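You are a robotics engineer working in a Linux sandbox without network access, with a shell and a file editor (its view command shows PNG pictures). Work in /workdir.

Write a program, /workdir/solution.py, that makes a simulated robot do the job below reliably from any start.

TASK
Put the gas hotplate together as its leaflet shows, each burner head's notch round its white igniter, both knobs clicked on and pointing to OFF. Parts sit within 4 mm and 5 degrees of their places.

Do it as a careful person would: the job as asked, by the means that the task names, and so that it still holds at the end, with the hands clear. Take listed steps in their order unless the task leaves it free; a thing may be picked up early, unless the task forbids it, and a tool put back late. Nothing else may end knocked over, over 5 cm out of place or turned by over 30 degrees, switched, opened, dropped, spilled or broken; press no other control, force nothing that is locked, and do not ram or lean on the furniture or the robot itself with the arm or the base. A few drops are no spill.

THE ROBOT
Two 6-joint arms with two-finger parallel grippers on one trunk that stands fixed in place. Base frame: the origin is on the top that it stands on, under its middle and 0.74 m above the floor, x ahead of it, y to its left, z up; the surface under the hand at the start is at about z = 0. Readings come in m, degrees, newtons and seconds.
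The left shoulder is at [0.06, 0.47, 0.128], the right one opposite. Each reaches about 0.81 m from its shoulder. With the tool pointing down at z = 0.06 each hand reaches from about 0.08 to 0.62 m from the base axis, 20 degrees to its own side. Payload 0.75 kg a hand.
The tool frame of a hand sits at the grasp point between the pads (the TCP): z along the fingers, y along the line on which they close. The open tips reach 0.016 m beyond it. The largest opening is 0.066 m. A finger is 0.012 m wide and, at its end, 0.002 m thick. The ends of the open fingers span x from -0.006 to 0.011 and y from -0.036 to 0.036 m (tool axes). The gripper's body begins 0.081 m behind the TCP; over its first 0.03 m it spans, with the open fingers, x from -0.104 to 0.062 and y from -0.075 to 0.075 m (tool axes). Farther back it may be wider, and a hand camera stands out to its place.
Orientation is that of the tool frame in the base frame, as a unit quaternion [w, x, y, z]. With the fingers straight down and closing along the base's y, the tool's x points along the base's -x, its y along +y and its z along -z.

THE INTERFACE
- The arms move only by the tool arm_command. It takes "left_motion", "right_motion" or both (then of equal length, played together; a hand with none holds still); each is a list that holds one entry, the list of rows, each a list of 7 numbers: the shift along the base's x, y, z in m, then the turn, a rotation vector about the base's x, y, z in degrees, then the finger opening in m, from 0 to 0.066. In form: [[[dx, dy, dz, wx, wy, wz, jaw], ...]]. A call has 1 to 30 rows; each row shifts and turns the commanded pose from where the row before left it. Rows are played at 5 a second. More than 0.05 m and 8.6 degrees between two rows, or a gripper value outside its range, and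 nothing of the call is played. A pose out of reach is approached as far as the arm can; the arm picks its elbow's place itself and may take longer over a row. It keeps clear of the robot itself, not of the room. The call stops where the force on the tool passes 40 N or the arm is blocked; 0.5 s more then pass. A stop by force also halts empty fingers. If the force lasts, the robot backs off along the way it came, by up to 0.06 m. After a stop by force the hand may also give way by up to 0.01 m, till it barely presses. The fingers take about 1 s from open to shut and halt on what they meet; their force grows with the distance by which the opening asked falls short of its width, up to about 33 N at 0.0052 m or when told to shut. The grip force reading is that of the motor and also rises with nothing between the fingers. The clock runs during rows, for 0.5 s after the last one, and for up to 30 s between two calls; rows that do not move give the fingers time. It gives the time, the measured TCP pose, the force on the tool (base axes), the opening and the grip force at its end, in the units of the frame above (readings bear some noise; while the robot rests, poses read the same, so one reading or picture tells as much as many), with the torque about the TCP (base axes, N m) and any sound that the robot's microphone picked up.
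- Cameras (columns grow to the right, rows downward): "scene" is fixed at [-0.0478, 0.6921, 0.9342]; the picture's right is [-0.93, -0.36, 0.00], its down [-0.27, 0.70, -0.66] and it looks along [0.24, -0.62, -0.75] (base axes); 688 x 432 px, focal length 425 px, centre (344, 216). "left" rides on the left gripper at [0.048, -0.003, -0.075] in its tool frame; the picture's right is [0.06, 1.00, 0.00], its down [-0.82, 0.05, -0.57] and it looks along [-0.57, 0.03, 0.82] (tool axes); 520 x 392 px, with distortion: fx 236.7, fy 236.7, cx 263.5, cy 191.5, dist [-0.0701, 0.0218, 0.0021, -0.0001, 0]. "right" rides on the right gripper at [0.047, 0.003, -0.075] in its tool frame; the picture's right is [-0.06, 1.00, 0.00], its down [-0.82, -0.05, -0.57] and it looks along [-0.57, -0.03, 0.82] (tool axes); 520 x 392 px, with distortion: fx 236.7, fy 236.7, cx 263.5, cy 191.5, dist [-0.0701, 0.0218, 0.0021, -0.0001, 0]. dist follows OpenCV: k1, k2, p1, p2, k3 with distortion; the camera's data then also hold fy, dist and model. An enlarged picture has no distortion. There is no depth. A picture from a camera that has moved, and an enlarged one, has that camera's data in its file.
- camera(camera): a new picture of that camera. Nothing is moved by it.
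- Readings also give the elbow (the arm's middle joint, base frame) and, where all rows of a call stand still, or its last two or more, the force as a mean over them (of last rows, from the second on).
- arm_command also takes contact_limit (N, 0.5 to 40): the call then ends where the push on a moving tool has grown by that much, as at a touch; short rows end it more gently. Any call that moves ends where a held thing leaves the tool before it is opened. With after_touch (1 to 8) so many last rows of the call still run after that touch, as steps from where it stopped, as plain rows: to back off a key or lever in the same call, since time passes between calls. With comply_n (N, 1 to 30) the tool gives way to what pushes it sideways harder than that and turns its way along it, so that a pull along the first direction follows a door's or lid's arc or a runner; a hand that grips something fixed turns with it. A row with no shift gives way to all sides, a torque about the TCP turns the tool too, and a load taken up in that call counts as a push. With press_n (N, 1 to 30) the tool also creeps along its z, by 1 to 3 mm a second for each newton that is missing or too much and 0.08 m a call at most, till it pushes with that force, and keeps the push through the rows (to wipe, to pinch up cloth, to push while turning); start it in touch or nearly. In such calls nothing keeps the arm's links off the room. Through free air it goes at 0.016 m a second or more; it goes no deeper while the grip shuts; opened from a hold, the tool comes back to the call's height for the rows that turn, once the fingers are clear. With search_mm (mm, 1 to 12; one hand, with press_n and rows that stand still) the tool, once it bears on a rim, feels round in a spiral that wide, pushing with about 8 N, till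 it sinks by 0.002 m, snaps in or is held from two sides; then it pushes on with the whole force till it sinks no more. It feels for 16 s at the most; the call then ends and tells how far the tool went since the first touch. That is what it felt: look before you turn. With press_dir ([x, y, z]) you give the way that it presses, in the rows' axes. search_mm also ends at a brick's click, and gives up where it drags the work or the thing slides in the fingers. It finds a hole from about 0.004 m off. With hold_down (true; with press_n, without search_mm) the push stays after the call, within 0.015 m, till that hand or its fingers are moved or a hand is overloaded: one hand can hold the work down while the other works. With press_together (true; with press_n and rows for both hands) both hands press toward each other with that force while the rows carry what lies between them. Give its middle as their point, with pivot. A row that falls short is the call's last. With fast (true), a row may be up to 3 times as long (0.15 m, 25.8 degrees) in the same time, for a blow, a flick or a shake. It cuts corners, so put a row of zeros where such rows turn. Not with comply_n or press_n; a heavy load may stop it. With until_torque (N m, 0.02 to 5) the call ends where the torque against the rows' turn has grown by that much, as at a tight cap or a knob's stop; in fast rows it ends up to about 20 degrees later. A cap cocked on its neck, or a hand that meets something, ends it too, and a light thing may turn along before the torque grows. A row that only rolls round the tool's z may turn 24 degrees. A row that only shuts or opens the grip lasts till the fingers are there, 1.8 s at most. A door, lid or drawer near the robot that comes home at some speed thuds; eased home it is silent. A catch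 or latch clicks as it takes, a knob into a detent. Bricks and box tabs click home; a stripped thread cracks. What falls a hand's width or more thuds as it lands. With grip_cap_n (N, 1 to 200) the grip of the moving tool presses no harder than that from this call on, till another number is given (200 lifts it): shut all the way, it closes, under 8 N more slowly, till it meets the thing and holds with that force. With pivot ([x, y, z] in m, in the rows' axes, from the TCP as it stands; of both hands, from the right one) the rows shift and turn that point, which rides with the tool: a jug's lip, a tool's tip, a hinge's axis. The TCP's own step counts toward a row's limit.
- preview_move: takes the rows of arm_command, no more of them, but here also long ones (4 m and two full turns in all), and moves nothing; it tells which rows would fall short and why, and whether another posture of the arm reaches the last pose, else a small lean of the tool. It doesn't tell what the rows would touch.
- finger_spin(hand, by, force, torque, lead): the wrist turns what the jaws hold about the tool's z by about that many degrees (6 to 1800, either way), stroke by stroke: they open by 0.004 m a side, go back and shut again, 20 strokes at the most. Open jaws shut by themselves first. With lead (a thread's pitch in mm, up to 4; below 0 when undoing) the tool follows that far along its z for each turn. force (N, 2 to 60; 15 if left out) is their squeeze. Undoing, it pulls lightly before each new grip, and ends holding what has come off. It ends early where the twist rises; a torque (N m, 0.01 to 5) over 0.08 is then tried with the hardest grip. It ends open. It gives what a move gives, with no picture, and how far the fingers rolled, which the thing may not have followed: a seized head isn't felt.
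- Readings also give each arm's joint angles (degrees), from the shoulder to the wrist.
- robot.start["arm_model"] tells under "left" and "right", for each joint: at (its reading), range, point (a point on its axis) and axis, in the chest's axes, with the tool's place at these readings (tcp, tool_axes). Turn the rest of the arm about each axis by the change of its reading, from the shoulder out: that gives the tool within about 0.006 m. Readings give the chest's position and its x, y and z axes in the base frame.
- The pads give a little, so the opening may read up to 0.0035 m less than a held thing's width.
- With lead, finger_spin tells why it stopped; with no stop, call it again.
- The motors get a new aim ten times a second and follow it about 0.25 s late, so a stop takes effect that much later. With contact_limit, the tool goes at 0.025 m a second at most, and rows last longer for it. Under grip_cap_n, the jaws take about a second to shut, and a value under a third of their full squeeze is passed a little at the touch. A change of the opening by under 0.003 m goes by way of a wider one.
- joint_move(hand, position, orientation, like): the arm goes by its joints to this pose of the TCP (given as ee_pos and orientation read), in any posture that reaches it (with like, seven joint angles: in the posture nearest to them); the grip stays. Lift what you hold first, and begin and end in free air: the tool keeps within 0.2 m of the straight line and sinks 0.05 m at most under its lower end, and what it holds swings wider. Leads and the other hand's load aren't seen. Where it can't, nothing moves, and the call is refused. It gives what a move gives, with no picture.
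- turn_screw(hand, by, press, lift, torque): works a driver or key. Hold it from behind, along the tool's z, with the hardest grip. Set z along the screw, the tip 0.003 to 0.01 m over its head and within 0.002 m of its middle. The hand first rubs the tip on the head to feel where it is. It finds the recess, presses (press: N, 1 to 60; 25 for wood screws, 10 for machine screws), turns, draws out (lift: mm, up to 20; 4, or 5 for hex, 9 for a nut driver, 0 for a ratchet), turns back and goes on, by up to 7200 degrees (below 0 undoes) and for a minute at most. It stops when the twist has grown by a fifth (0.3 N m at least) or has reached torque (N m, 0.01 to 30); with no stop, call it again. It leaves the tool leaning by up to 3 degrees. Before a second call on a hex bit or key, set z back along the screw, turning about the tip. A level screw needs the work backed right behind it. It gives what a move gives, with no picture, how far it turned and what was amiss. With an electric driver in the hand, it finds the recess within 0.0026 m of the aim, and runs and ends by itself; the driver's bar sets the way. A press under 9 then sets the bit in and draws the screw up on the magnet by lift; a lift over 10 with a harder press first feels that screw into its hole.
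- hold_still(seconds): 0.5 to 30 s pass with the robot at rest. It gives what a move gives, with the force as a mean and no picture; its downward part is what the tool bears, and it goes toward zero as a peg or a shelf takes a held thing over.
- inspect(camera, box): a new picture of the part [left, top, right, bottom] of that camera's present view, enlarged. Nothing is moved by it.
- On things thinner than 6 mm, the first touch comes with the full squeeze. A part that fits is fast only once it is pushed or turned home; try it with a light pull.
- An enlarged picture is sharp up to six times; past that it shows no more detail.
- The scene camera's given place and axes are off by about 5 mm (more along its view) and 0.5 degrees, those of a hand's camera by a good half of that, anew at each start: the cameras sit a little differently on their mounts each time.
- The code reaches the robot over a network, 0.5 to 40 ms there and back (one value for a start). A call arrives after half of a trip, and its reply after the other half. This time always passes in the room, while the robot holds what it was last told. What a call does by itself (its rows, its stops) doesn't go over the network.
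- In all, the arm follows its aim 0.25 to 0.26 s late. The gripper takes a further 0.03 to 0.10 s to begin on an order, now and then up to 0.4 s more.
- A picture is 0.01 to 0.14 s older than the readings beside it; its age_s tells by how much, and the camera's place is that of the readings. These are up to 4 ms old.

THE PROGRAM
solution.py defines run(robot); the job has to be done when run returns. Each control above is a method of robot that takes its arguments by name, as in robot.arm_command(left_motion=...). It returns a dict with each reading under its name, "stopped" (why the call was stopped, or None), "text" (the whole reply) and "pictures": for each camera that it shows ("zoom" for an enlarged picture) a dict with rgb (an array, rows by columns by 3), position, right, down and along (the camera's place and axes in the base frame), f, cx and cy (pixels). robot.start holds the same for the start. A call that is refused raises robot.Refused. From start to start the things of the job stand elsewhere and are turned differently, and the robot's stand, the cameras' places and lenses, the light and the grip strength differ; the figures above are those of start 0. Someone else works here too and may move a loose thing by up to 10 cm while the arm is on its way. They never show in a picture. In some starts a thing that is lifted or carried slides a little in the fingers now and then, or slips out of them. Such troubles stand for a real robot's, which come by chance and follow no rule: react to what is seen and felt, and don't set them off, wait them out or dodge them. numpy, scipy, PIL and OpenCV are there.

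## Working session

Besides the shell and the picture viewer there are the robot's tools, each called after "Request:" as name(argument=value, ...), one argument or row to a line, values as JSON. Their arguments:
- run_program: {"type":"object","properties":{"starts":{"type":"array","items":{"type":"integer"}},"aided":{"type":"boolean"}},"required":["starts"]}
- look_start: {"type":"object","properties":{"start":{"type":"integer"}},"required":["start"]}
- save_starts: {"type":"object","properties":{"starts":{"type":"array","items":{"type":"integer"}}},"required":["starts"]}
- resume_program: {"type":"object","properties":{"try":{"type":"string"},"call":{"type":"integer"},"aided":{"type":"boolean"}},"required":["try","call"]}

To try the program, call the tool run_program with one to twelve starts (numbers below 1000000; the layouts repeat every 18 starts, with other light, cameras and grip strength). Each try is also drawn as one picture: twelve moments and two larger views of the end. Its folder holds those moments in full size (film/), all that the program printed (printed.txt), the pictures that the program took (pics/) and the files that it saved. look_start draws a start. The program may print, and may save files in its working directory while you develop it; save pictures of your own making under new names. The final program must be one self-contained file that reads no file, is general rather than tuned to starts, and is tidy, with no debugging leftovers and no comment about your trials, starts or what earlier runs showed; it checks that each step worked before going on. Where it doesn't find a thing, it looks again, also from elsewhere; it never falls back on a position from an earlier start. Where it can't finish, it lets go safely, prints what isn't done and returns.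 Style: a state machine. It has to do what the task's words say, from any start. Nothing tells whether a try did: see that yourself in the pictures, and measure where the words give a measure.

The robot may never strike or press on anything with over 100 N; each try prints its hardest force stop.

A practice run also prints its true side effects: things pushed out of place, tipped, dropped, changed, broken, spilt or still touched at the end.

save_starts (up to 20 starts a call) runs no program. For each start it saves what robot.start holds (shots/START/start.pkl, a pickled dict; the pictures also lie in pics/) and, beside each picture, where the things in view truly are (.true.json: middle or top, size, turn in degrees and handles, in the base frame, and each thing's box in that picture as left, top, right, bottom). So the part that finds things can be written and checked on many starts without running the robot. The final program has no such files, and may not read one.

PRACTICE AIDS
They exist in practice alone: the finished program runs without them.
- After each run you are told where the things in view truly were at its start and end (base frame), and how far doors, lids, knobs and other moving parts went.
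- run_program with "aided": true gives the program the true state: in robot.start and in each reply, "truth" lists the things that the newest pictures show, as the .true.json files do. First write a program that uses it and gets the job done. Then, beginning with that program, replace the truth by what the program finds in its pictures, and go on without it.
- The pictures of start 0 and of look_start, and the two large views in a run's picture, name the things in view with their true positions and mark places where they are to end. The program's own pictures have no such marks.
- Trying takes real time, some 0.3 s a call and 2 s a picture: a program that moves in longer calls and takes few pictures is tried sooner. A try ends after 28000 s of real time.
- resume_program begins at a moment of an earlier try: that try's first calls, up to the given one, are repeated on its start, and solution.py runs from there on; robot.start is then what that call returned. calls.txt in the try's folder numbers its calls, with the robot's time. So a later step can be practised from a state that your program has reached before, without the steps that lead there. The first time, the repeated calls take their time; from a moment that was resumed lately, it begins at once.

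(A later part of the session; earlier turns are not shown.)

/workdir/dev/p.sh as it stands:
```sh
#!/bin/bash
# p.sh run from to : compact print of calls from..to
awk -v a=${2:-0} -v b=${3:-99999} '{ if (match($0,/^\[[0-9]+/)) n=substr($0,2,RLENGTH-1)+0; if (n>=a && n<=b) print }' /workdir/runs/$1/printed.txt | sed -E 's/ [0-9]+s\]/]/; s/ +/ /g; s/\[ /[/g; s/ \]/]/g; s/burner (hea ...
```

```bash
cd /workdir; cat src/h_bench.py
```

```text
# --------------------------------------------------------------------------
# What is known of the worktop
# --------------------------------------------------------------------------

AHEAD = [60, 0, 460, 300]    # the part of a hand's picture that the fingers leave fairly free


@dataclass(eq=False)
class Part:
    kind: Kind
    frame: np.ndarray
    burner: int = 0    # 1 or -1 once it sits on the left or the right burner

    @property
    def lies_flat(self):
        """Whether it lies level on the worktop."""
        return self.frame[2, 3] < 8 and tilt_of(self.frame) < 5


class Bench:
    """The hotplate, the leaflet, the parts, and the cameras' ways of finding them."""

    def __init__(self, robot):
        self.robot = robot
        self.arms = [Arm(robot, side) for side in ("left", "right")]
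        self.lens = robot.start["pictures"]["scene"]
        self.scene_frame = camera_frame(self.lens)
        self.scene_agrees = False    # whether the scene camera has been matched to the hands'
        self.plate = self.leaflet = None
        self.parts = []
        self.hints = []      # (kind, place) at which a lacking part may be
        self.mishaps = []    # poses of the tool at which something went wrong

    def scene(self, points=None):
        """The scene camera's view, enlarged on some points."""
        box = box_round(View(self.lens, self.scene_frame), points)
        picture = self.robot.inspect(camera="scene", box=box)["pictures"]["zoom"]
        view = View(picture, self.scene_frame)
        for arm in self.arms:
            view.hide(arm.hulls(), np.eye(4))
        return view

    def clearance(self, points, but=None):
        """How far the points stay from everything but the worktop and one part."""
        things = [(part.kind.shape, part.frame) for part in self.parts if part is not but]
        things += [(PLATE, self.plate), (LEAFLET, self.leaflet)]
        distances = [shape.solid(*apply(inv(frame), points).T).min()
                     for shape, frame in things if frame is not None]
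        return min([stand_clearance(points), *distances])

    def travel(self, arm, goal, load=None):
        """Takes the hand over a pose by the lowest way that keeps it and its load clear."""
        cargo = apply(arm.grip, load.kind.shape.points) if load else [FINGERTIP]
        points = np.vstack([hand_points(arm.gap), cargo])
        start, ways = arm.tool, []
        for level in (45, 70, 95, 110, 125, 160, 200):
            ends = [raised(end, max(level - apply(end, points)[:, 2].min(), 0))
                    for end in (start, goal)]
            for radius in (None, 480, 400, 300):
                way = [arm.drawn_in(end, np.inf) for end in ends]
                way[1:1] = [arm.drawn_in(end, radius) for end in ends if radius]
                if min(map(arm.room, way)) < 2:
                    continue
                path = arm.route(way, 25)[len(arm.route(way[:1], 25)) - 1:]
                swept = np.array([apply(arm.tool_at(joints), points) for joints in path])
                ways.append((min(self.clearance(swept, load),
                                 shoulder_clearance(swept[:, -len(cargo):]) + 12), way))
                if ways[-1][0] > 18:
                    break
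            if ways and ways[-1][0] > 18:
                break
        if not ways or max(clear for clear, _ in ways) < 3:
            raise Trouble("no clear way for the hand")
        best = max(clear for clear, _ in ways)
        way = next(way for clear, way in ways if clear > min(best - 2, 18))
        for _ in range(4):
            if way[0][2, 3] - arm.tool[2, 3] > 5:
                arm.move(way[0])
        arm.move(*way[1:], speed=22 if load else 40)

    def draw_out(self, arm, load):
        """Draws a part that lies under an arm's shoulder clear of it, so that it can be lifted."""
        cargo = apply(load.frame, load.kind.shape.points)
        points = np.vstack([apply(arm.tool, hand_points(arm.gap)), cargo])
        least = min(self.clearance(points, load), 4)
        shifts = [turn(z=angle) @ (length, 0, 0)
                  for length in range(0, 45, 8) for angle in range(0, 360, 20)]
        shifts.sort(key=lambda shift: norm(shift) / 20 - min(shoulder_clearance(cargo + shift), 12))
        shift = next(shift for shift in shifts if least <= self.clearance(
            np.array([points + shift / 2, points + shift]), load) + 0.1)
        if norm(shift) and load.lies_flat:
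            arm.rise(3)
            arm.move(pose(shift) @ arm.tool, speed=8)
            load.frame = pose(shift) @ load.frame

    @staticmethod
    def station(arm, angle, radius, height, pitch):
        """A pose given round the arm's shoulder, the angle counting toward the other arm."""
        rot = turn(z=-np.sign(arm.shoulder[1]) * angle)
        return pose(np.r_[arm.shoulder[:2], height] + rot @ (radius, 0, 0),
                    rot @ turn(y=-pitch) @ TOOL_DOWN)

    def park(self, arm):
        """Takes the hand up and over to its own side."""
        arm.fix = np.eye(4)
        rest = self.station(arm, -22, 340, 190, 0)
        if norm(between(arm.tool, rest)) > 30:
            self.travel(arm, rest)

    def call_on(self, arm):
        """Gives an arm the worktop to itself, and opens its hand."""
        for other in self.arms:
            if other is not arm:
                self.park(other)
        arm.fix, arm.jaw = np.eye(4), arm.OPEN

    def nearest_arms(self, point):
        return sorted(self.arms, key=lambda arm: norm(point[:2] - arm.shoulder[:2]))

    def lookouts(self, scene=True):
        """Ways to look at the middle of the worktop: the scene camera, then each hand's."""
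        if scene:
            yield self.scene
        for arm in self.arms:
            self.call_on(arm)
            self.travel(arm, self.station(arm, 60, 300, 300, 15))
            yield arm.look

    def hotplate(self, their_edges=True):
        """The shape of the hotplate with the parts that sit on it."""
        return joined(PLATE, [(part.kind.shape, inv(self.plate) @ part.frame)
                              for part in self.parts if part.burner], their_edges)

    def find_plate(self, look):
        """Searches a camera's view for the hotplate; tells whether it is found."""
        overhead = Overhead.of_worktop(look(), grain=3.5)
        for _, guess in overhead.search(PLATE_PLAN, PLATE_HEIGHT, range(0, 360, 2), 0.15, 2):
            fit = Fit([look(apply(guess, 1.08 * PLATE.hulls[0]))], self.hotplate(), guess,
                      (20, 20, 15, 3, 3, 5), slack=5)
            if fit.support > 0.5 and fit.count > 200:
                self.move_plate(pose((*fit.frame[:2, 3], PLATE_HEIGHT), turn(z=yaw_of(fit.frame))))
                return True
        return False

    def move_plate(self, frame):
        for part in self.parts:
            if part.burner:
                part.frame = frame @ inv(self.plate) @ part.frame
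        self.plate = frame

    def plate_has_moved(self):
        """Whether the scene camera shows that the hotplate has left its place."""
        if not self.scene_agrees:
            return False
        view, shape = self.scene(apply(self.plate, 1.1 * PLATE.hulls[0])), self.hotplate()
        fit = Fit([view], shape, self.plate, (10, 10, 1, 0.3, 0.3, 2), slack=4)
        shift = norm(between(self.plate, fit.frame)[:2])
        return fit.count > 250 and (fit.support < 0.4 or shift > 9)

    def find_leaflet(self, look):
        """Looks for the board behind the hotplate, so as to keep the hands off it."""
        view = look(apply(self.plate, block((80, 400), (-380, 380), (-62, 210))))
        view.hide(PLATE.hulls, self.plate)
        starts = []
        for x, y, yaw in block((130, 190), (-100, 0, 100), range(-9, 10, 3)):
            guess = self.plate @ pose((x, y, -PLATE_HEIGHT), turn(z=yaw))
            start, score = view.slide(LEAFLET, guess, 70)
            middle = apply(start, (76, 0, 132))
            shift = view.on_level(view.project(middle), 132)[0] - middle
            starts.append((score, pose(shift) @ start))
        starts.sort(key=lambda entry: -entry[0])
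        fit = max((Fit([view], LEAFLET, start, (50, 50, 0.3, 0.03, 0.03, 8), slack=10)
                   for _, start in starts[:8]), key=lambda fit: fit.support)
        if fit.support > 0.45:
            self.leaflet = fit.frame
        return fit.support > 0.45

    def sight_fingers(self, arm):
        """Corrects the camera's place on the hand by where it sees the fingertips."""
        shifts = []
        for opening in (66, 45, 30):
            arm.set_jaw(opening)
            fingers = finger_shape(arm.gap)
            view = arm.look(apply(arm.tool, block((-8, 18), (-42, 42), (-8, 18))))
            view.frame = arm.given_mount
            view.hidden[:] = 0
            view.smooth = np.minimum(view.smooth, 230) / 5
            starts = [view.slide(fingers, pose(depth * view.frame[:3, 2]), 8)[0]
                      for depth in (-4, 0, 4)]
            fit = max((Fit([view], fingers, np.eye(4), (4, 4, 4, 0.1, 0.1, 0.3), start=start)
                       for start in starts), key=lambda fit: fit.support)
            if fit.support > 0.6:
                shifts.append(between(np.eye(4), fit.frame))
        arm.set_jaw(arm.OPEN)
        if shifts:
            arm.mount = inv(moved(np.eye(4), np.median(shifts, axis=0))) @ arm.given_mount
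        return bool(shifts)

    def aim(self, arm, target, distance, yaw, pitch):
        """Points a hand's camera at a place, if it can; yaw counts from straight out."""
        rot = turn(z=arm.outward(target) + yaw) @ turn(y=-pitch) @ TOOL_DOWN
        camera = pose(rot=rot) @ arm.mount
        goal = arm.drawn_in(pose(target - distance * camera[:3, 2] - camera[:3, 3], rot), np.inf)
        if arm.room(goal) < 2 or self.clearance(apply(goal, hand_points(arm.OPEN))) < 35:
            return False
        self.travel(arm, goal)
        return True

    def sight_plate(self, arm):
        """Views the hotplate from several postures; gives (arm, joints, hotplate in camera)."""
        side = np.sign(apply(inv(self.plate), arm.shoulder)[1])
        shape, sightings, fingers_seen = self.hotplate(), [], False
        self.call_on(arm)
        for x, y, distance, yaw, pitch in (
                (-30, 30, 230, 50, -5), (-60, 0, 190, 55, -5), (-30, 60, 200, -70, -10),
                (-40, 60, 270, -10, 15), (-30, 80, 180, 0, -20), (-30, 70, 200, 120, -10),
                (-40, 70, 220, 80, 12)):
            if not self.aim(arm, apply(self.plate, (x, side * y, 0)), distance, side * yaw, pitch):
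                continue
            fingers_seen = fingers_seen or self.sight_fingers(arm)
            view = arm.look(box=AHEAD)
            fits = []
            for twist in (-4, 0, 4):
                start = view.slide(shape, self.plate @ pose(rot=turn(z=twist)), 45)[0]
                fits.append(Fit([view], shape, start, (20, 20, 20, 6, 6, 6), slack=5))
            fit = max(fits, key=lambda fit: fit.support)
            if fit.support > 0.6 and fit.count > 200:
                sightings.append((arm, arm.joints, inv(view.frame) @ fit.frame))
        self.park(arm)
        return sightings if fingers_seen else []

    def calibrate(self, sightings):
        """Solves for the joint offsets and the hotplate's pose; gives the mean miss in mm."""
        def unpack(values):
            plate = moved(self.plate, np.r_[values[:2], 0, 0, 0, values[2]])
            own = dict(zip(self.arms, values[3:].reshape(2, 12)))
            return (plate, {arm: own[arm][:6] for arm in own},
                    {arm: moved(np.eye(4), own[arm][6:]) @ arm.mount for arm in own})

        def misses(values):
            plate, offsets, mounts = unpack(values)
            return np.array([
                between(plate, arm.chain.forward(joints + offsets[arm])[0] @ mounts[arm] @ seen)
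                for arm, joints, seen in sightings])

        spread = np.r_[15, 15, 2, np.tile([2, 0.7, 0.7, 4, 4, 5, 0.2, 0.2, 0.2, 0.3, 0.3, 0.2], 2)]
        noise = np.array([0.5, 0.5, 0.5, 0.15, 0.15, 0.15])
        values = least_squares(lambda v: np.r_[(misses(v) / noise).ravel(), v / spread],
                               np.zeros(len(spread)), loss="soft_l1", f_scale=2).x
        miss = norm(misses(values)[:, :3], axis=1).mean()
        plate, offsets, mounts = unpack(values)
        self.move_plate(plate)
        for arm in self.arms:
            arm.offsets, arm.mount = offsets[arm], mounts[arm]
        return miss

    def correct_scene_camera(self):
        """Moves the scene camera so that it sees the hotplate where it is, if it sees enough."""
        self.scene_frame = camera_frame(self.lens)
        view, shape = self.scene(apply(self.plate, 1.2 * PLATE.hulls[0])), self.hotplate()
        start = view.slide(shape, self.plate, 50)[0]
        fit = Fit([view], shape, start, (20, 20, 15, 3, 3, 5), slack=5)
        if fit.support < 0.55 or fit.count < 300:
            return False

        def misses(step):
            placed = moved(self.scene_frame, step) @ inv(self.scene_frame) @ fit.frame
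            return np.r_[between(self.plate, placed) / (1, 1, 1, 0.3, 0.3, 0.1),
                         step / (6, 6, 6, 0.5, 0.5, 0.5)]

        self.scene_frame = moved(self.scene_frame, least_squares(misses, np.zeros(6)).x)
        return True

    def lacking(self):
        return [kind for kind in LEAFLET_ORDER if sum(p.kind is kind for p in self.parts) < 2]

    def taken(self, kind, frame):
        """Whether something known is already where this part would be."""
        middle = apply(frame, (0, 0, kind.height / 2))
        fixtures = [(PLATE, self.plate)] + [(LEAFLET, self.leaflet)] * (self.leaflet is not None)
        if any(shape.solid(*apply(inv(place), middle)) < 3 for shape, place in fixtures):
            return True
        if any(norm(middle[:2] - arm.shoulder[:2]) < 90 for arm in self.arms):
            return True
        return any(norm(middle[:2] - part.frame[:2, 3]) < 0.6 * max(kind.radius, part.kind.radius)
                   for part in self.parts)

    def rests(self, kind, frame, within):
        """Whether a new part at this pose would lie on something, neither afloat nor sunk in."""
        if any(part.kind is kind and norm(part.frame[:3, 3] - frame[:3, 3]) < kind.height
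               for part in self.parts):
            return False
        points = apply(frame, kind.shape.points)
        lowest, clear = points[:, 2].min(), self.clearance(points)
        on_worktop = abs(lowest) < within + 4 and clear > -within
        return on_worktop or (0 < lowest < 110 and abs(clear) < within)

    def add(self, kind, frame):
        self.parts.append(Part(kind, frame))
        self.hints = [(hinted, place) for hinted, place in self.hints
                      if hinted is not kind or norm(place[:2] - frame[:2, 3]) > 60]

    def forget(self, part, place):
        """Takes a part for lost, to be looked for near a place."""
        if part in self.parts:
            self.parts.remove(part)
            self.hints.insert(0, (part.kind, place))

    def spot(self, arm):
        """Adds the parts that a hand sees lying on the worktop, each checked in a close view."""
        view = arm.look()
        view.hide(PLATE.hulls, self.plate)
        overhead = Overhead.of_worktop(view, grain=1.25)
        for kind in (PAN, GRATE, KNOB, HEAD, CAP):
            if kind not in self.lacking():
                continue
            yaws = range(0, 90, 3) if kind is GRATE else (0,)
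            for _, guess in overhead.search(kind.plan, 0, yaws, 0.25, 4):
                if kind not in self.lacking() or self.taken(kind, guess):
                    continue
                if (redness(view, guess) > 0.5) != (kind is KNOB):
                    continue
                close = arm.look(around(kind, guess, 20))
                fit = measure(close, kind, guess, 8, LYING, turned=True)
                if self.taken(kind, fit.frame):
                    continue
                if believable(close, kind, fit):
                    self.add(kind, fit.frame)
                elif fit.support > 0.75 and fit.count > 60:
                    self.hints.append((kind, fit.frame[:3, 3]))

    def spot_askew(self, arm, kind, near, reach=110):
        """Adds a part that a hand sees near a place, lying on or against something."""
        view = arm.look(drum(reach + kind.radius, 0, 90, near[:2]))
        guesses = []
        for guess in search_askew(view, kind, near, reach):
            if len(guesses) < 30 and self.rests(kind, guess, within=14):
                if sum(norm(guess[:3, 3] - other[:3, 3]) < 15 for other in guesses) < 6:
                    guesses.append(guess)
        fits = [measure(view, kind, guess, 5, LOOSE, turned=True) for guess in guesses]
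        fits = [fit for fit in fits if fit.support > 0.5 and self.rests(kind, fit.frame, within=7)]
        for fit in sorted(fits, key=lambda fit: -fit.support * min(fit.count, 120))[:3]:
            close = arm.look(around(kind, fit.frame, 15))
            guess = measure(close, kind, fit.frame, 3, LOOSE, turned=True).frame
            fit = measure_tipped(close, kind, guess, 3, guess)
            if believable(close, kind, fit) and self.rests(kind, fit.frame, within=5):
                self.add(kind, fit.frame)
                return

    def sweep(self, arm, stations):
        """Looks down on the worktop from some stations, as long as a part is lacking."""
        for station in stations:
            if self.lacking():
                self.call_on(arm)
                self.travel(arm, self.station(arm, *station))
                self.spot(arm)

    def circle_round(self, place, distance):
        """Takes the nearer hand's camera to up to three sides of a place, yielding at each."""
        arm, sides = self.nearest_arms(place)[0], 0
        self.call_on(arm)
        side = np.sign(arm.shoulder[1])
        for yaw, pitch in ((0, -15), (110, -10), (-70, -10), (55, -5), (-120, -15), (0, 12)):
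            if sides < 3 and self.aim(arm, place, distance, side * yaw, pitch):
                sides += 1
                yield arm

    def follow_hints(self):
        """Looks closely at the places where a lacking part may be."""
        for _ in range(8):
            self.hints = [hint for hint in self.hints if hint[0] in self.lacking()]
            if not self.hints:
                return
            (kind, place), known = self.hints.pop(0), len(self.parts)
            for arm in self.circle_round(np.r_[place[:2], 40], 240):
                self.spot(arm)
                if len(self.parts) == known:
                    self.spot_askew(arm, kind, place)
                if len(self.parts) > known:
                    break
            self.hints = [(hinted, other) for hinted, other in self.hints
                          if hinted is not kind or norm(other[:2] - place[:2]) > 40]

    def seated(self, kind, burner):
        return next((p for p in self.parts if p.kind is kind and p.burner == burner), None)

    def seat(self, kind, burner):
        """The pose in which a part belongs; a cap goes by its head."""
        seat = self.plate @ pose((kind.seat[0], burner * BURNER_Y, kind.seat[1]))
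        if kind is CAP and self.seated(HEAD, burner):
            seat[:2, 3] = apply(self.seated(HEAD, burner).frame, (0, 0, HEAD.height))[:2]
        return seat

    def take_bearings(self, arm, views):
        """Corrects the arm by where the hotplate shows in its views; tells whether it does.

        The parts on it have some play, so they count only where too little else shows.
        """
        for shape, least in ((self.hotplate(their_edges=False), 100), (self.hotplate(), 60)):
            starts = (self.plate, views[0].slide(shape, self.plate, 12)[0])
            fit = max((Fit(views, shape, self.plate, (5, 5, 5, 0.15, 0.15, 0.5), start=start)
                       for start in starts), key=lambda fit: fit.support)
            if fit.support > 0.55 and fit.count > least:
                arm.fix = self.plate @ inv(fit.frame) @ arm.fix
                return True
        return False

    def misplaced(self, burner):
        """Measures a burner's parts anew; gives those that most views show out of place."""
        parts = [self.seated(kind, burner) for kind in reversed(LEAFLET_ORDER)]
        fits = {part: [] for part in parts if part}
        middle = apply(self.plate, (-20, burner * BURNER_Y, 10))
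        for arm in self.circle_round(middle, 190) if fits else ():
            if not self.take_bearings(arm, [arm.look(box=AHEAD)]):
                continue
            for count, part in enumerate(fits):
                view = arm.look(around(part.kind, part.frame, 8))
                for above in list(fits)[:count]:
                    view.hide(above.kind.shape.hulls, above.frame, margin=0.5)
                fit = measure(view, part.kind, part.frame, 4 * part.kind.play, (2, 2, 1, 1, 1, 3))
                fits[part] += [fit] * (fit.count > 50)
        wrong = []
        for part, seen in fits.items():
            right = [between(part.frame, fit.frame) for fit in seen if fit.support > 0.5
                     and in_place(part.kind, fit.frame, self.seat(part.kind, burner), 3.8)]
            if 2 * len(right) < len(seen):
                wrong.append(part)
            elif right:
                part.frame = moved(part.frame, np.median(right, axis=0) * (1, 1, 0, 0, 0, 1))
        return wrong
```

```bash
cd /workdir; W=220 dev/p.sh 025_start122 860 975 | cut -c1-220 | head -140; cat dev/hist.py
```

```text
[866] rise 0.0/7 0.3/-7 1.6/-8 4.0/-8 10.1/-7 18.8/-7 25.1/-8 stray 1.69
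[867] load grate True sup 0.87 0.87 1 at [87.5 128.4 26.] d [-0.2 0.6 -0.2 -0.6 0.3 -0.1] | T [-5.3 -1.4 1.] yaw -0.4 tilt 0
[867] grip vs plan [-0.2 0.1 -0.5 -0.8 -0.3 0.1] gap 39.9
[867] CARRY
[869] REPLY {'stopped in row 29 (left hand)': 'the held thing left the tool; the commanded pose is now the measured one'}
CARRY: stopped in row 29 (left hand): the held thing left the tool; the commanded pose is now the measured one
[869] RECOVER
[877] rise 0.0/-0 0.2/-2 1.0/-4 3.9/-4 8.6/-4 16.4/-4 25.7/-3 stray 1.4
[877] SURVEY
[881] ADD grate [205.9 217.2 32.1] tilt 31 | T [-0.3 -1. -0.8] yaw -0.4 tilt 31
[881] askew grate near [224. 253. 112.] 32 best 0.92 cpu 44
[881] CHOOSE
[882] plate moved False sup 0.81 1989 [0.33 0.37 -0.42 -0.06 -0.02 -0.05]
[882] APPROACH grate left burner 1 from [206. 217. 32.] to [317. 124. 56.] cost 3.36 lean 5 yaws 140 90
[885] meas grate sup 0.91 243 at [203.4 218.3 33.3] yaw 140.1 tilt 30.8 d [-2.5 1.2 1.2 -0.2 -0.1 0.4] | T [-2.9 0.2 0.4] yaw 0.1 tilt 31
[889] meas grate sup 0.9 241 at [203.2 217.7 33.2] yaw 139.7 tilt 30.5 d [-0.2 -0.6 -0.1 0.1 0.2 -0.4] | T [-2.9 -0.3 0.3] yaw -0.3 tilt 31
[894] meas grate sup 0.88 225 at [202.8 217.9 33.4] yaw 139.6 tilt 30.2 d [-0.4 0.2 0.2 0.1 0.3 -0.1] | T [-3.2 -0.2 0.5] yaw -0.4 tilt 31
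[894] GRASP
[913] lower 28.0/2 26.2/3 25.5/3 23.4/3 22.1/3 19.9/3 17.4/3 16.4/3 14.6/4 12.2/3 11.0/3 8.7/3 6.8/4 5.3/3 3.3/3 2.5/3 0.0/3 stray 1.67
[920] rise 0.0/2 1.6/-8 4.2/-9 8.9/-8 16.5/-9 24.7/-8 stray 1.59
[921] load grate True sup 0.84 0.84 1 at [201.5 217.7 58.] d [-0.8 -0. -0.1 -0.2 0.8 -0.7] | T [-3.3 -0.3 0.2] yaw 0.4 tilt 30
[921] grip vs plan [-0.5 0. -0.3 0.7 0.7 -0.1] gap 39.8
[921] CARRY
[923] ALIGN
[925] load grate True sup 0.85 0.85 1 at [318.7 124.3 108.9] d [-0. 0.2 0. 0.1 0.1 0.] | T [-3.1 2. -2.1] yaw -0.2 tilt 0
[925] grip vs plan [-0.3 0. -0.3 0.8 0.8 -0.1] gap 39.8
[925] bearings True 1 sup 0.8 400 [0.16 -0.73 1.81 -0.05 -0.06 0.08]
[932] load grate True sup 0.86 0.86 1 at [317.3 123.7 77.7] d [-0. -0. -0. -0. -0. -0.] | T [-2.7 -0.2 -0.3] yaw -0.1 tilt 0
[932] grip vs plan [-0.3 0. -0.3 0.8 0.7 -0.1] gap 39.8
[932] bearings True 1 sup 0.83 300 [0.17 0.74 0.01 -0.16 -0.04 -0.05]
[937] load grate True sup 0.88 0.88 1 at [317.3 124.2 67.5] d [0. -0. 0. -0. 0. 0.] | T [-2.8 1.2 -0.5] yaw 0.2 tilt 0
[937] grip vs plan [-0.3 0. -0.3 0.8 0.7 -0.1] gap 39.8
[937] bearings True 1 sup 0.83 248 [0.05 -0. -0.14 0.17 0. 0.08]
[937] miss [-0.15 -0.04 -10.89 -0.03 0.17 -0.21] gap 39.8
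[937] INSERT
[951] lower 13.5/-1 11.9/-1 10.3/-1 8.8/-1 7.2/-1 5.1/-1 3.9/-0 3.6/7 stray 0.65
[951] miss [-0.02 -0.31 0.62 0.23 0.4 -0.16] gap 39.7
[951] RELEASE
[954] rise 0.0/-1 5.7/-2 stray 1.74
[961] rise 0.0/-2 1.0/-2 3.3/-3 4.9/-3 10.0/-3 18.3/-3 30.9/-3 stray 1.47
[961] VERIFY
[963] bearings True 1 sup 0.87 143 [-0.49 -0.88 0.16 0.05 0. -0.06]
[964] meas grate sup 0.9 305 at [317.1 125.1 56.4] yaw 90.1 tilt 0.3 d [-0.1 0.9 -0.1 0.2 -0.2 -0.] | T [-3. 1. -0.6] yaw 0.1 tilt 0
[964] off target [-0.1 0.9 -0.1 0.2 -0.2 -0.] seated 1
[964] CHOOSE
[965] plate moved False sup 0.82 2045 [0.33 0.42 -0.39 -0.01 -0.04 -0.04]
[965] CHECK
[967] bearings True 1 sup 0.87 203 [-0.56 -0.61 1.13 -0.07 -0.04 0.04]
[968] meas grate sup 0.87 349 at [317.1 125.3 57.5] yaw 90.1 tilt 0.3 d [0.1 0.2 1.1 0.1 0.2 0.] | T [-2.8 1.2 0.5] yaw 0.1 tilt 0
[969] meas cap sup 0.92 143 at [315.2 124.7 77.5] yaw 45.1 tilt 1.5 d [-1.5 -0.7 1.7 -0.2 0.1 0.] | T [-2.9 1.9 1.] yaw 0.0 tilt 0
[970] meas head sup 1.0 58 at [316.8 124.2 61.8] yaw 1.7 tilt 0.7 d [-0.6 -0.7 0.3 0.6 0.2 -0.] | T [-2.2 1.1 -0.2] yaw -2.3 tilt 0
[971] meas pan sup 0.92 238 at [318.2 124.6 53.] yaw -14.9 tilt 0.5 d [0.2 -0.1 0.2 -0.2 -0.6 -0.] | T [-2.9 0.6 0.] yaw 0.0 tilt 0
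[973] bearings True 1 sup 0.92 193 [0.81 -0.33 -0.54 0.03 -0.02 0.07]
[974] meas grate sup 0.9 347 at [317.3 124.8 56.9] yaw 90.2 tilt 0.2 d [0.2 -0.3 0.4 -0.3 0.4 0.1] | T [-2.7 0.9 -0.1] yaw 0.2 tilt 0
[975] meas cap sup 0.9 141 at [315. 123.2 77.4] yaw 45.1 tilt 0.9 d [-1.6 -2.1 1.6 1.8 0.6 0.] | T [-3. 0.1 0.9] yaw 0.0 tilt 0
from core import *
import sys
# hist.py RUN name : changes of the truth of things near the burners
run,name=sys.argv[1:3]
L=pickle.load(open(f'/workdir/runs/{run}/log.pkl','rb')); N=pickle.load(open(f'/workdir/runs/{run}/notes.pkl','rb'))
S=[m for m in N if m['what']=='state']; last={}
for e in L:
    for t in e.get('truth') or []:
        c=np.array(t['centre'])*1000
        if name in t['name'] and 55<c[2]<90 and e['pics']:
            k=c[1]>20; v=(*c.round(1),t['yaw'],t['tilt'])
            if k not in last or np.abs(np.array(v)-last[k]).max()>0.35:
                s=[m for m in S if m['n']<e['n']][-1]; print(e['n'],s['name'],s['kind'],np.array(v)); last[k]=np.array(v)
```

```bash
cd /workdir; cat src/f_arm.py src/i_plan.py
```

```text
class Trouble(Exception):
    """A step has not worked."""


class Stuck(Trouble):
    """Something holds the hand down."""


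class Arm:
    """One arm with its camera. Poses given and taken are the true ones, not the read ones."""

    FRICTION = np.array([0.12, 1.0, 0.35, 0.1, 0.2, 0.12])   # degrees that each joint trails
    HEAVY = np.array([False, True, True, False, False, False])
    OPEN = 66.0

    def __init__(self, robot, side):
        self.robot, self.side = robot, side
        start = robot.start
        chest = pose(1000 * np.array(start["chest position"]),
                     turn(*turn_of(np.array(start["chest axes"]).T)))
        self.chain = Chain(start["arm_model"][side], chest)
        self.shoulder = self.chain.points[1]
        self.offsets = np.zeros(6)    # true less read joint angles
        self.fix = np.eye(4)          # what the offsets leave over at the place of work
        self.lag = np.zeros(6)        # commanded less read joint angles, apart from the sag
        self.grip = None              # pose of what is held, in the tool's frame
        self.unloaded = None          # upward force on the way down, while nothing bears the tool
        self.jaw = self.OPEN
        self.sounds = ""
        self._take(start)
        self.lens = start["pictures"][side]
        self.given_mount = inv(self.chain.forward(self.joints)[0]) @ camera_frame(self.lens)
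        self.mount = self.given_mount

    def _take(self, reply):
        def reading(name):
            return np.array(reply[f"{self.side}_{name}"], float)

        read = pose(1000 * reading("ee_pos"),
                    Rotation.from_quat(np.roll(reading("orientation"), -1)).as_matrix())
        rough = reading("joint angles")[self.chain.used]
        fine = self.chain.solve(read, rough)
        self.joints = rough if fine is None else fine
        self.gap = 1000 * float(reading("finger_gap"))
        self.force = reading("mean force" if f"{self.side}_mean force" in reply else "force")

    @property
    def tool(self):
        return self.tool_at(self.joints)

    def tool_at(self, joints):
        return self.fix @ self.chain.forward(joints + self.offsets)[0]

    def hulls(self):
        """Boxes round the arm's links, for masking it in pictures."""
        tool, _, joints = self.chain.forward(self.joints)
        knots, cube = [joints[0], joints[2], joints[4], tool[:3, 3]], block(*[(-45, 45)] * 3)
        return [np.vstack([a + cube, b + cube]) for a, b in zip(knots, knots[1:])]

    def outward(self, point):
        """Heading from the shoulder to a point."""
        return heading(np.asarray(point)[:2] - self.shoulder[:2])

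    def drawn_in(self, tool, radius):
        """The pose brought to within a radius of the shoulder, and within reach."""
        out = (tool[:3, 3] - self.shoulder) * (1, 1, 0)
        for pull in max(norm(out) - radius, 0) + np.arange(0, 200, 8):
            nearer = pose(-pull * unit(out)) @ tool
            if self.room(nearer) > 2:
                return nearer
        return tool

    def posture(self, tool):
        """Read joint angles, with elbow and wrist up, for a true pose; None if there are none."""
        chain, tool = self.chain, inv(self.fix) @ tool
        swing = wrap(self.outward(tool[:3, 3]) - self.outward(chain.tool[:3, 3]))
        joints = chain.rest + [swing * chain.axes[0, 2], 0, 0, 0, 0, 0]
        now, jacobian, _ = chain.forward(joints)
        joints[5] += wrap(yaw_of(tool) - yaw_of(now)) * jacobian[5, 5]
        joints = chain.solve(tool, joints)
        return None if joints is None else wrap(joints - self.offsets)

    def room(self, tool):
        """Degrees that the joints have left at a pose, a straight elbow counting as an end."""
        joints = self.posture(tool)
        return -180.0 if joints is None else min(self.chain.room(joints), (joints[2] - 28) / 2)

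    def route(self, goals, speed=40.0):
        """Joint angles on the way through the poses, going round the shoulder."""
        path = [self.joints]
        for goal in goals:
            path += self._leg(path[-1], goal, speed)
        return path

    def move(self, *goals, speed=40.0):
        """Goes through the poses; a joint that turns back is led by its friction."""
        path = self.route(goals, speed)
        lag, aims = self.lag, [self.joints + self.lag]
        for before, after in zip(path, path[1:]):
            way = np.sign(after - before)
            missing = np.maximum(self.FRICTION - lag * way, 0)
            lead = way * missing * np.minimum(1, np.abs(after - before) / 0.15)
            lag = lag + lead
            if len(aims) == 1 and np.abs(lead).max() > 0.5:
                aims.append(before + lag)
            aims.append(after + lag)
        self._play(aims)
        wanted, short = path[-1] - path[0], path[-1] - self.joints
        followed = (short * np.sign(wanted) < 0.4 * np.abs(wanted)) & (np.abs(wanted) > 0.08)
        self.lag = np.clip(np.where(followed, lag, self.lag), -self.FRICTION, self.FRICTION)

    def _leg(self, first, goal, speed):
        last = self.posture(goal)
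        if self.chain.room(last) < 1.5:
            raise Trouble("a pose is out of reach")
        start, end = (self.chain.forward(joints)[0] for joints in (first, last))
        polar = np.array([[norm(p[:2] - self.shoulder[:2]), self.outward(p), p[2]]
                          for p in (start[:3, 3], end[:3, 3])])
        count = max(norm(end[:3, 3] - start[:3, 3]) / speed, np.abs(last - first).max() / 7)
        path = [first]
        for share in np.linspace(0, 1, int(1.5 * count) + 2)[1:-1]:
            share = share * share * (3 - 2 * share)
            radius, angle, z = polar[0] + share * (polar[1] - polar[0])
            at = np.r_[self.shoulder[:2], z] + turn(z=angle) @ (radius, 0, 0)
            blend = first + share * (last - first)
            joints = self.chain.solve(pose(at, self.chain.forward(blend)[0][:3, :3]), blend)
            path.append(joints if self.chain.room(joints) > 1.5 else blend)
        return path[1:] + [last]

    def _sag(self, joints):
        """Degrees by which the arm's weight bends each joint."""
        tool, _, points = self.chain.forward(joints)
        wrist, tip = (norm(point[:2] - self.shoulder[:2]) for point in (points[4], tool[:3, 3]))
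        return np.array([0, wrist / 420, 0.3, 0, (tip - wrist) / 230, 0])

    def _play(self, aims, rest=2):
        """Plays commanded joint angles, the first being the present ones, as rows."""
        tools = [self.chain.forward(aim - self._sag(aim))[0] for aim in aims]
        rows = []
        for before, after in zip(tools, tools[1:]):
            step = between(before, after)
            parts = int(max(norm(step[:3]) / 49, norm(step[3:]) / 8.4)) + 1
            rows += [np.r_[step[:3] / 1000, step[3:]] / parts] * parts
        rows = [[*map(float, row), self.jaw / 1000] for row in rows + [np.zeros(6)] * rest]
        for first in range(0, len(rows), 30):
            motion = {f"{self.side}_motion": [rows[first:first + 30]]}
            reply = self.robot.arm_command(**motion)
            self._take(reply)
            self.sounds += str(reply.get("heard", ""))
            stop = reply["stopped"] or next((key for key in reply if "out of reach" in key), None)
            if stop:
                self.lag = np.zeros(6)
                raise Trouble(stop)
        self.lag = aims[-1] - self.joints

    def ease(self):
        """Takes the command back up till the tool bears only lightly."""
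        for _ in range(10):
            if self.force[2] - self.unloaded > 3.5:
                lag, jacobian = self.lag, self.chain.forward(self.joints)[1]
                up = np.linalg.solve(jacobian, (0, 0, 1.2, 0, 0, 0))
                self._play([self.joints + lag, self.joints + lag + up])
                self.lag = lag

    def set_jaw(self, opening):
        self.jaw = float(np.clip(opening, 0, self.OPEN))
        self._play([self.joints + self.lag], rest=4)

    def _tip(self):
        """The point that counts, in the tool's frame: the held part's foot, else the fingertips."""
        return pose(FINGERTIP if self.grip is None else self.grip[:3, 3])

    def miss(self, goal):
        """The step from the tip to where it is when the tool is at a pose."""
        return between(self.tool @ self._tip(), goal @ self._tip())

    def nudge(self, goal, drop=0.0):
        """A small step toward a pose, taken sideways by the light joints and down by drop."""
        tool = self.tool
        jacobian = self.chain.forward(self.joints + self.offsets)[1]
        rows = jacobian.copy()
        rows[:3] += np.cross(np.radians(jacobian[3:].T), tool[:3, :3] @ self._tip()[:3, 3]).T
        weights = np.array([1, 1, 0.05, 0.5, 0.5, 1])
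        rows *= weights[:, None]
        effort = np.diag(np.where(self.HEAVY, 30, 0.2))
        sideways = np.linalg.solve(rows.T @ rows + effort ** 2,
                                   rows.T @ (weights * self.miss(goal) * [1, 1, 0, 1, 1, 1]))
        self.move(raised(moved(tool, 0.8 * jacobian @ sideways), -drop))

    def settle(self, goal, within, nudges=8):
        """Nudges the tool till it is over or under the pose."""
        for _ in range(nudges):
            miss = self.miss(goal)
            if norm(miss[:2]) < within and abs(miss[5]) < 0.6 * within:
                return
            self.nudge(goal)

    def approach(self, goal, within):
        """Comes down to a pose through free air, by ever shorter steps."""
        for _ in range(12):
            above = -self.miss(goal)[2]
            if above > 9:
                self.move(raised(goal, 0.3 * above + 2))
            elif above > 0.7:
                self.nudge(goal, min(above, 0.6 * above + 0.6))
            if self.force[2] > 14:
                self.unloaded = 0.0
                self.ease()
                raise Trouble("something is in the way of the hand")
        self.settle(goal, within)
        self.unloaded = None

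    def lower(self, goal, push, steer_to=np.inf):
        """Feels its way down toward a pose till something bears push newtons.

        The tool is steered while it is over steer_to mm above the pose, and is then left to
        whatever guides it.
        """
        if self.unloaded is None:
            self.unloaded = self.force[2]
        sinking, heights = True, [np.inf] * 12
        for _ in range(120):
            above, borne = -self.miss(goal)[2], self.force[2] - self.unloaded
            if borne > push + 2 * sinking or above < 0.3 or heights[-12] - above < 1.5:
                break
            heights.append(above)
            drop = min(above, 1.8)
            if above > steer_to and borne < 2.5:
                self.nudge(goal, drop)
            else:
                self.move(raised(self.tool, -drop))
            sinking = above + self.miss(goal)[2] > 0.75 * drop
            if sinking and abs(self.force[2] - self.unloaded) < 3:
                self.unloaded += 0.4 * (self.force[2] - self.unloaded)
        self.ease()

    def rise(self, height, pull=15):
        """Goes straight up, at first by short steps that take up the friction without straying.

        Gives up where the tool stays put under a pull of so many newtons.
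        """
        start, done = self.tool, 0.0
        self.unloaded = None
        for _ in range(25):
            self.move(raised(start, min(1.7 * max(done, 0) + 2, height)))
            before, done = done, self.tool[2, 3] - start[2, 3]
            if done > height - 1.5:
                return
            if done - before < 0.7 and self.force[2] < -pull:
                break
        for _ in range(8):
            if self.force[2] < -4:
                self.move(raised(self.tool, -1))
        raise Stuck("the hand does not come up")

    def let_down(self):
        """Lowers what is held straight down till something bears it."""
        if self.grip is not None:
            self.lower(raised(self.tool, -apply(self.tool, FINGERTIP)[2]), push=4)

    def let_go(self):
        self.grip = None
        if self.jaw < self.gap + 3 < self.OPEN:
            self.set_jaw(self.gap + 14)

    def look(self, points=None, box=None):
        """A view enlarged on some points or a box of pixels, with the fingers masked."""
        if box is None:
            box = box_round(View(self.lens, self.tool @ self.mount), points)
        picture = self.robot.inspect(camera=self.side, box=box)["pictures"]["zoom"]
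        view = View(picture, self.tool @ self.mount)
        view.hide(finger_shape(self.gap).hulls, self.tool, margin=1.0)
        return view


def box_round(view, points):
    """The box of pixels that holds what the view can show of the points."""
    low, high = np.zeros(2), view.size
    if points is not None:
        pixels = view.project(points)
        low = np.clip(pixels.min(0), 0, view.size - view.size / 6)
        high = np.clip(pixels.max(0), low + view.size / 6, view.size)
    return [int(value) for value in (*low, *high)]


# --------------------------------------------------------------------------
# Choosing who takes which part where, and by which hold
# --------------------------------------------------------------------------

CRAMPED = 100    # cost of a hold at which a finger may brush something


@dataclass(eq=False)
class Errand:
    part: Part
    arm: Arm
    hold: Hold
    tool: np.ndarray      # the tool's pose in the part's frame
    target: np.ndarray    # the part's pose at the end
    burner: int           # 0 if the part is only put down for the next hand
    cost: float
    misses: int = 0       # times that the part has not gone in
    setbacks: int = 0
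    fast: bool = False    # whether a knob has withstood a pull

    def gap_fits(self):
        """Whether the shut fingers are as far apart as the part is wide."""
        return max(self.hold.width - 6, 0.6) < self.arm.gap < self.hold.width + 5

    def clicked(self):
        heard = any(sound in self.arm.sounds for sound in ("snap", "click"))
        return self.part.kind is KNOB and bool(self.burner) and (heard or self.fast)

    def askew(self):
        """Degrees by which the part has tipped in the fingers."""
        return tilt_of(self.tool @ self.arm.grip)

    def goal(self):
        """The tool's pose at the end; a part that has tipped far is left to right itself."""
        return self.target @ (inv(self.arm.grip) if self.askew() < 15 else self.tool)

    def has_worsened(self, bench):
        """Whether the hold is much harder to take, as the part now lies, than was reckoned."""
        tool = self.part.frame @ self.tool
        now = awkwardness(bench, self.arm, self.part, tool, self.hold.opening)
        return now > self.cost + CRAMPED / 2 and not self.clicked()


def awkwardness(bench, arm, part, tool, gap):
    """How cramped the arm and the hand are at a pose; infinite if it is impossible."""
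    if norm(tool[:2, 3] - arm.shoulder[:2]) > 760:
        return np.inf
    room = arm.room(tool)
    if room < 5 or arm.room(raised(tool, 70)) < 2.5:
        return np.inf
    points = apply(tool, hand_points(gap))
    clear = bench.clearance(points, part)
    if foot_clearance(tool, gap) < 40:
        clear = min(clear, foot_clearance(arm.chain.forward(arm.posture(tool))[0], gap))
    if clear < -3 or points[:, 2].min() < min(part.frame[2, 3], 0) + 1:
        return np.inf
    slope = np.degrees(np.arcsin(tool[2, 1]))
    mishaps = sum(norm(between(tool, mishap)) < 12 for mishap in bench.mishaps)
    return (10 / min(room, 25) + (10 / (min(clear, 25) + 2) if clear > 1 else CRAMPED + 1 - clear)
            + abs(arm.posture(tool)[5]) / 600 + (slope / 15) ** 2
            + 1.5 * mishaps + CRAMPED * (mishaps // 2))


def plan_errand(bench, arm, part, target, burner, leans):
    """The easiest way for an arm to take a part to a pose, or None."""
    kind, errands = part.kind, []
    period = kind.period if burner or kind is GRATE else 0
    for lean in leans:
        for hold in kind.holds:
            angles = np.arange(0, 360, hold.step)
            taking, leaving = (
                np.array([awkwardness(bench, arm, part, frame @ hold.tool(angle, lean), gap)
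                          for angle in angles])
                for frame, gap in ((part.frame, hold.opening),
                                   (target, hold.width if burner else hold.opening)))
            if kind is HEAD and burner:    # the camera has to see the notch
                leaving += np.where(np.abs(wrap(angles)) > 50, np.inf, np.abs(wrap(angles)) / 200)
            costs = taking[:, None] + leaving + abs(lean) / 20 + hold.cost
            if period:
                costs[(angles[:, None] - angles) % period > 0] = np.inf
            first, last = np.unravel_index(costs.argmin(), costs.shape)
            errands.append(Errand(part, arm, hold, hold.tool(angles[first], lean),
                                  target @ pose(rot=turn(z=angles[last] - angles[first])),
                                  burner, costs.min()))
    return easiest(errands)


def easiest(errands):
    return min((errand for errand in errands if errand and np.isfinite(errand.cost)),
               key=lambda errand: errand.cost, default=None)


def plan_seating(bench, part, burners):
    return easiest(plan_errand(bench, arm, part, bench.seat(part.kind, burner), burner, (0,))
                   for burner in burners for arm in bench.arms)


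def first_roomy(errands):
    """The first errand that leaves the fingers room, or else the easiest of them all."""
    best = None
    for errand in errands:
        best = easiest([best, errand])
        if best and best.cost < CRAMPED:
            break
    return best


def free_spots(bench, part, arms):
    """The four roomiest places on the worktop that these arms all reach."""
    outline = np.vstack([part.kind.shape.edges[::3, :3], [(0, 0, 5)]])
    outline = np.vstack([outline * (scale, scale, 0.5) for scale in (1.05, 0.6)])
    grain = 1 if len(arms) > 1 else 3
    rated = []
    for at in block(range(84, 480, 6 * grain), range(-480, 481, 10 * grain), (0,)):
        spot = pose(at, bench.plate[:3, :3])
        stretch = max(norm(at[:2] - arm.shoulder[:2]) for arm in arms)
        stretch -= norm(part.kind.holds[0].at[:2])
        away = norm(at - part.frame[:3, 3])
        if 230 < stretch < 560 and away > 30:
            clear = bench.clearance(apply(spot, outline), part)
            if clear > 8:
                rated.append((min(clear, 45) - max(stretch - 490, 0) / 6 - away / 500, spot))
    chosen = []
    for _, spot in sorted(rated, key=lambda entry: -entry[0]):
        if len(chosen) < 4 and all(norm(spot[:2, 3] - other[:2, 3]) > 22 for other in chosen):
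            chosen.append(spot)
    return chosen


def plan_moving(bench, part, burners=()):
    """An errand that puts a part on the worktop, from where it can be taken to these burners."""
    arms, lying = bench.nearest_arms(part.frame[:3, 3]), part.frame
    spots = free_spots(bench, part, arms if burners else arms[:1])

    def by_way_of(spot, arm, leans):
        errand = plan_errand(bench, arm, part, spot, 0, leans)
        if errand and burners:
            part.frame = errand.target
            onward = plan_seating(bench, part, burners)
            part.frame = lying
            errand.cost += onward.cost if onward else np.inf
        return errand

    return first_roomy(easiest(by_way_of(spot, arm, leans) for spot in spots)
                       for arm in arms for leans in ((0,), (10, -10, 20, -20), (30, -30, 40, -40)))


def neighbours(bench, frame, radius):
    """The parts within a radius of a pose, the uppermost first."""
    near = [part for part in bench.parts
            if norm(part.frame[:2, 3] - frame[:2, 3]) < radius + 0.7 * part.kind.radius]
    return sorted(near, key=lambda part: -part.frame[2, 3] - part.kind.height)


def options(bench, kind, burners):
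    """Errands that help to get parts of a kind onto these burners, the most direct first."""
    later = LEAFLET_ORDER[LEAFLET_ORDER.index(kind) + 1:]
    for burner in burners:
        for part in neighbours(bench, bench.seat(kind, burner), 0.8 * kind.radius):
            if part.kind in later and part.frame[2, 3] > PLATE_HEIGHT / 2:
                yield plan_moving(bench, part)
                return
    loose = [part for part in bench.parts if part.kind is kind and not part.burner]
    loose = [part for part in loose if not part.lies_flat] or loose
    direct = easiest(plan_seating(bench, part, burners) for part in loose)
    if direct and not direct.hold.cost:
        yield direct
    yield easiest([direct] + [plan_moving(bench, part, burners) for part in loose])
    for part in loose:
        if not part.lies_flat:
            yield plan_moving(bench, part)
        for place in (part.frame, bench.plate @ pose((-200, 0, 0))):
            for other in neighbours(bench, place, kind.radius + 60):
                if other is not part and not other.burner:
                    yield plan_moving(bench, other)
```

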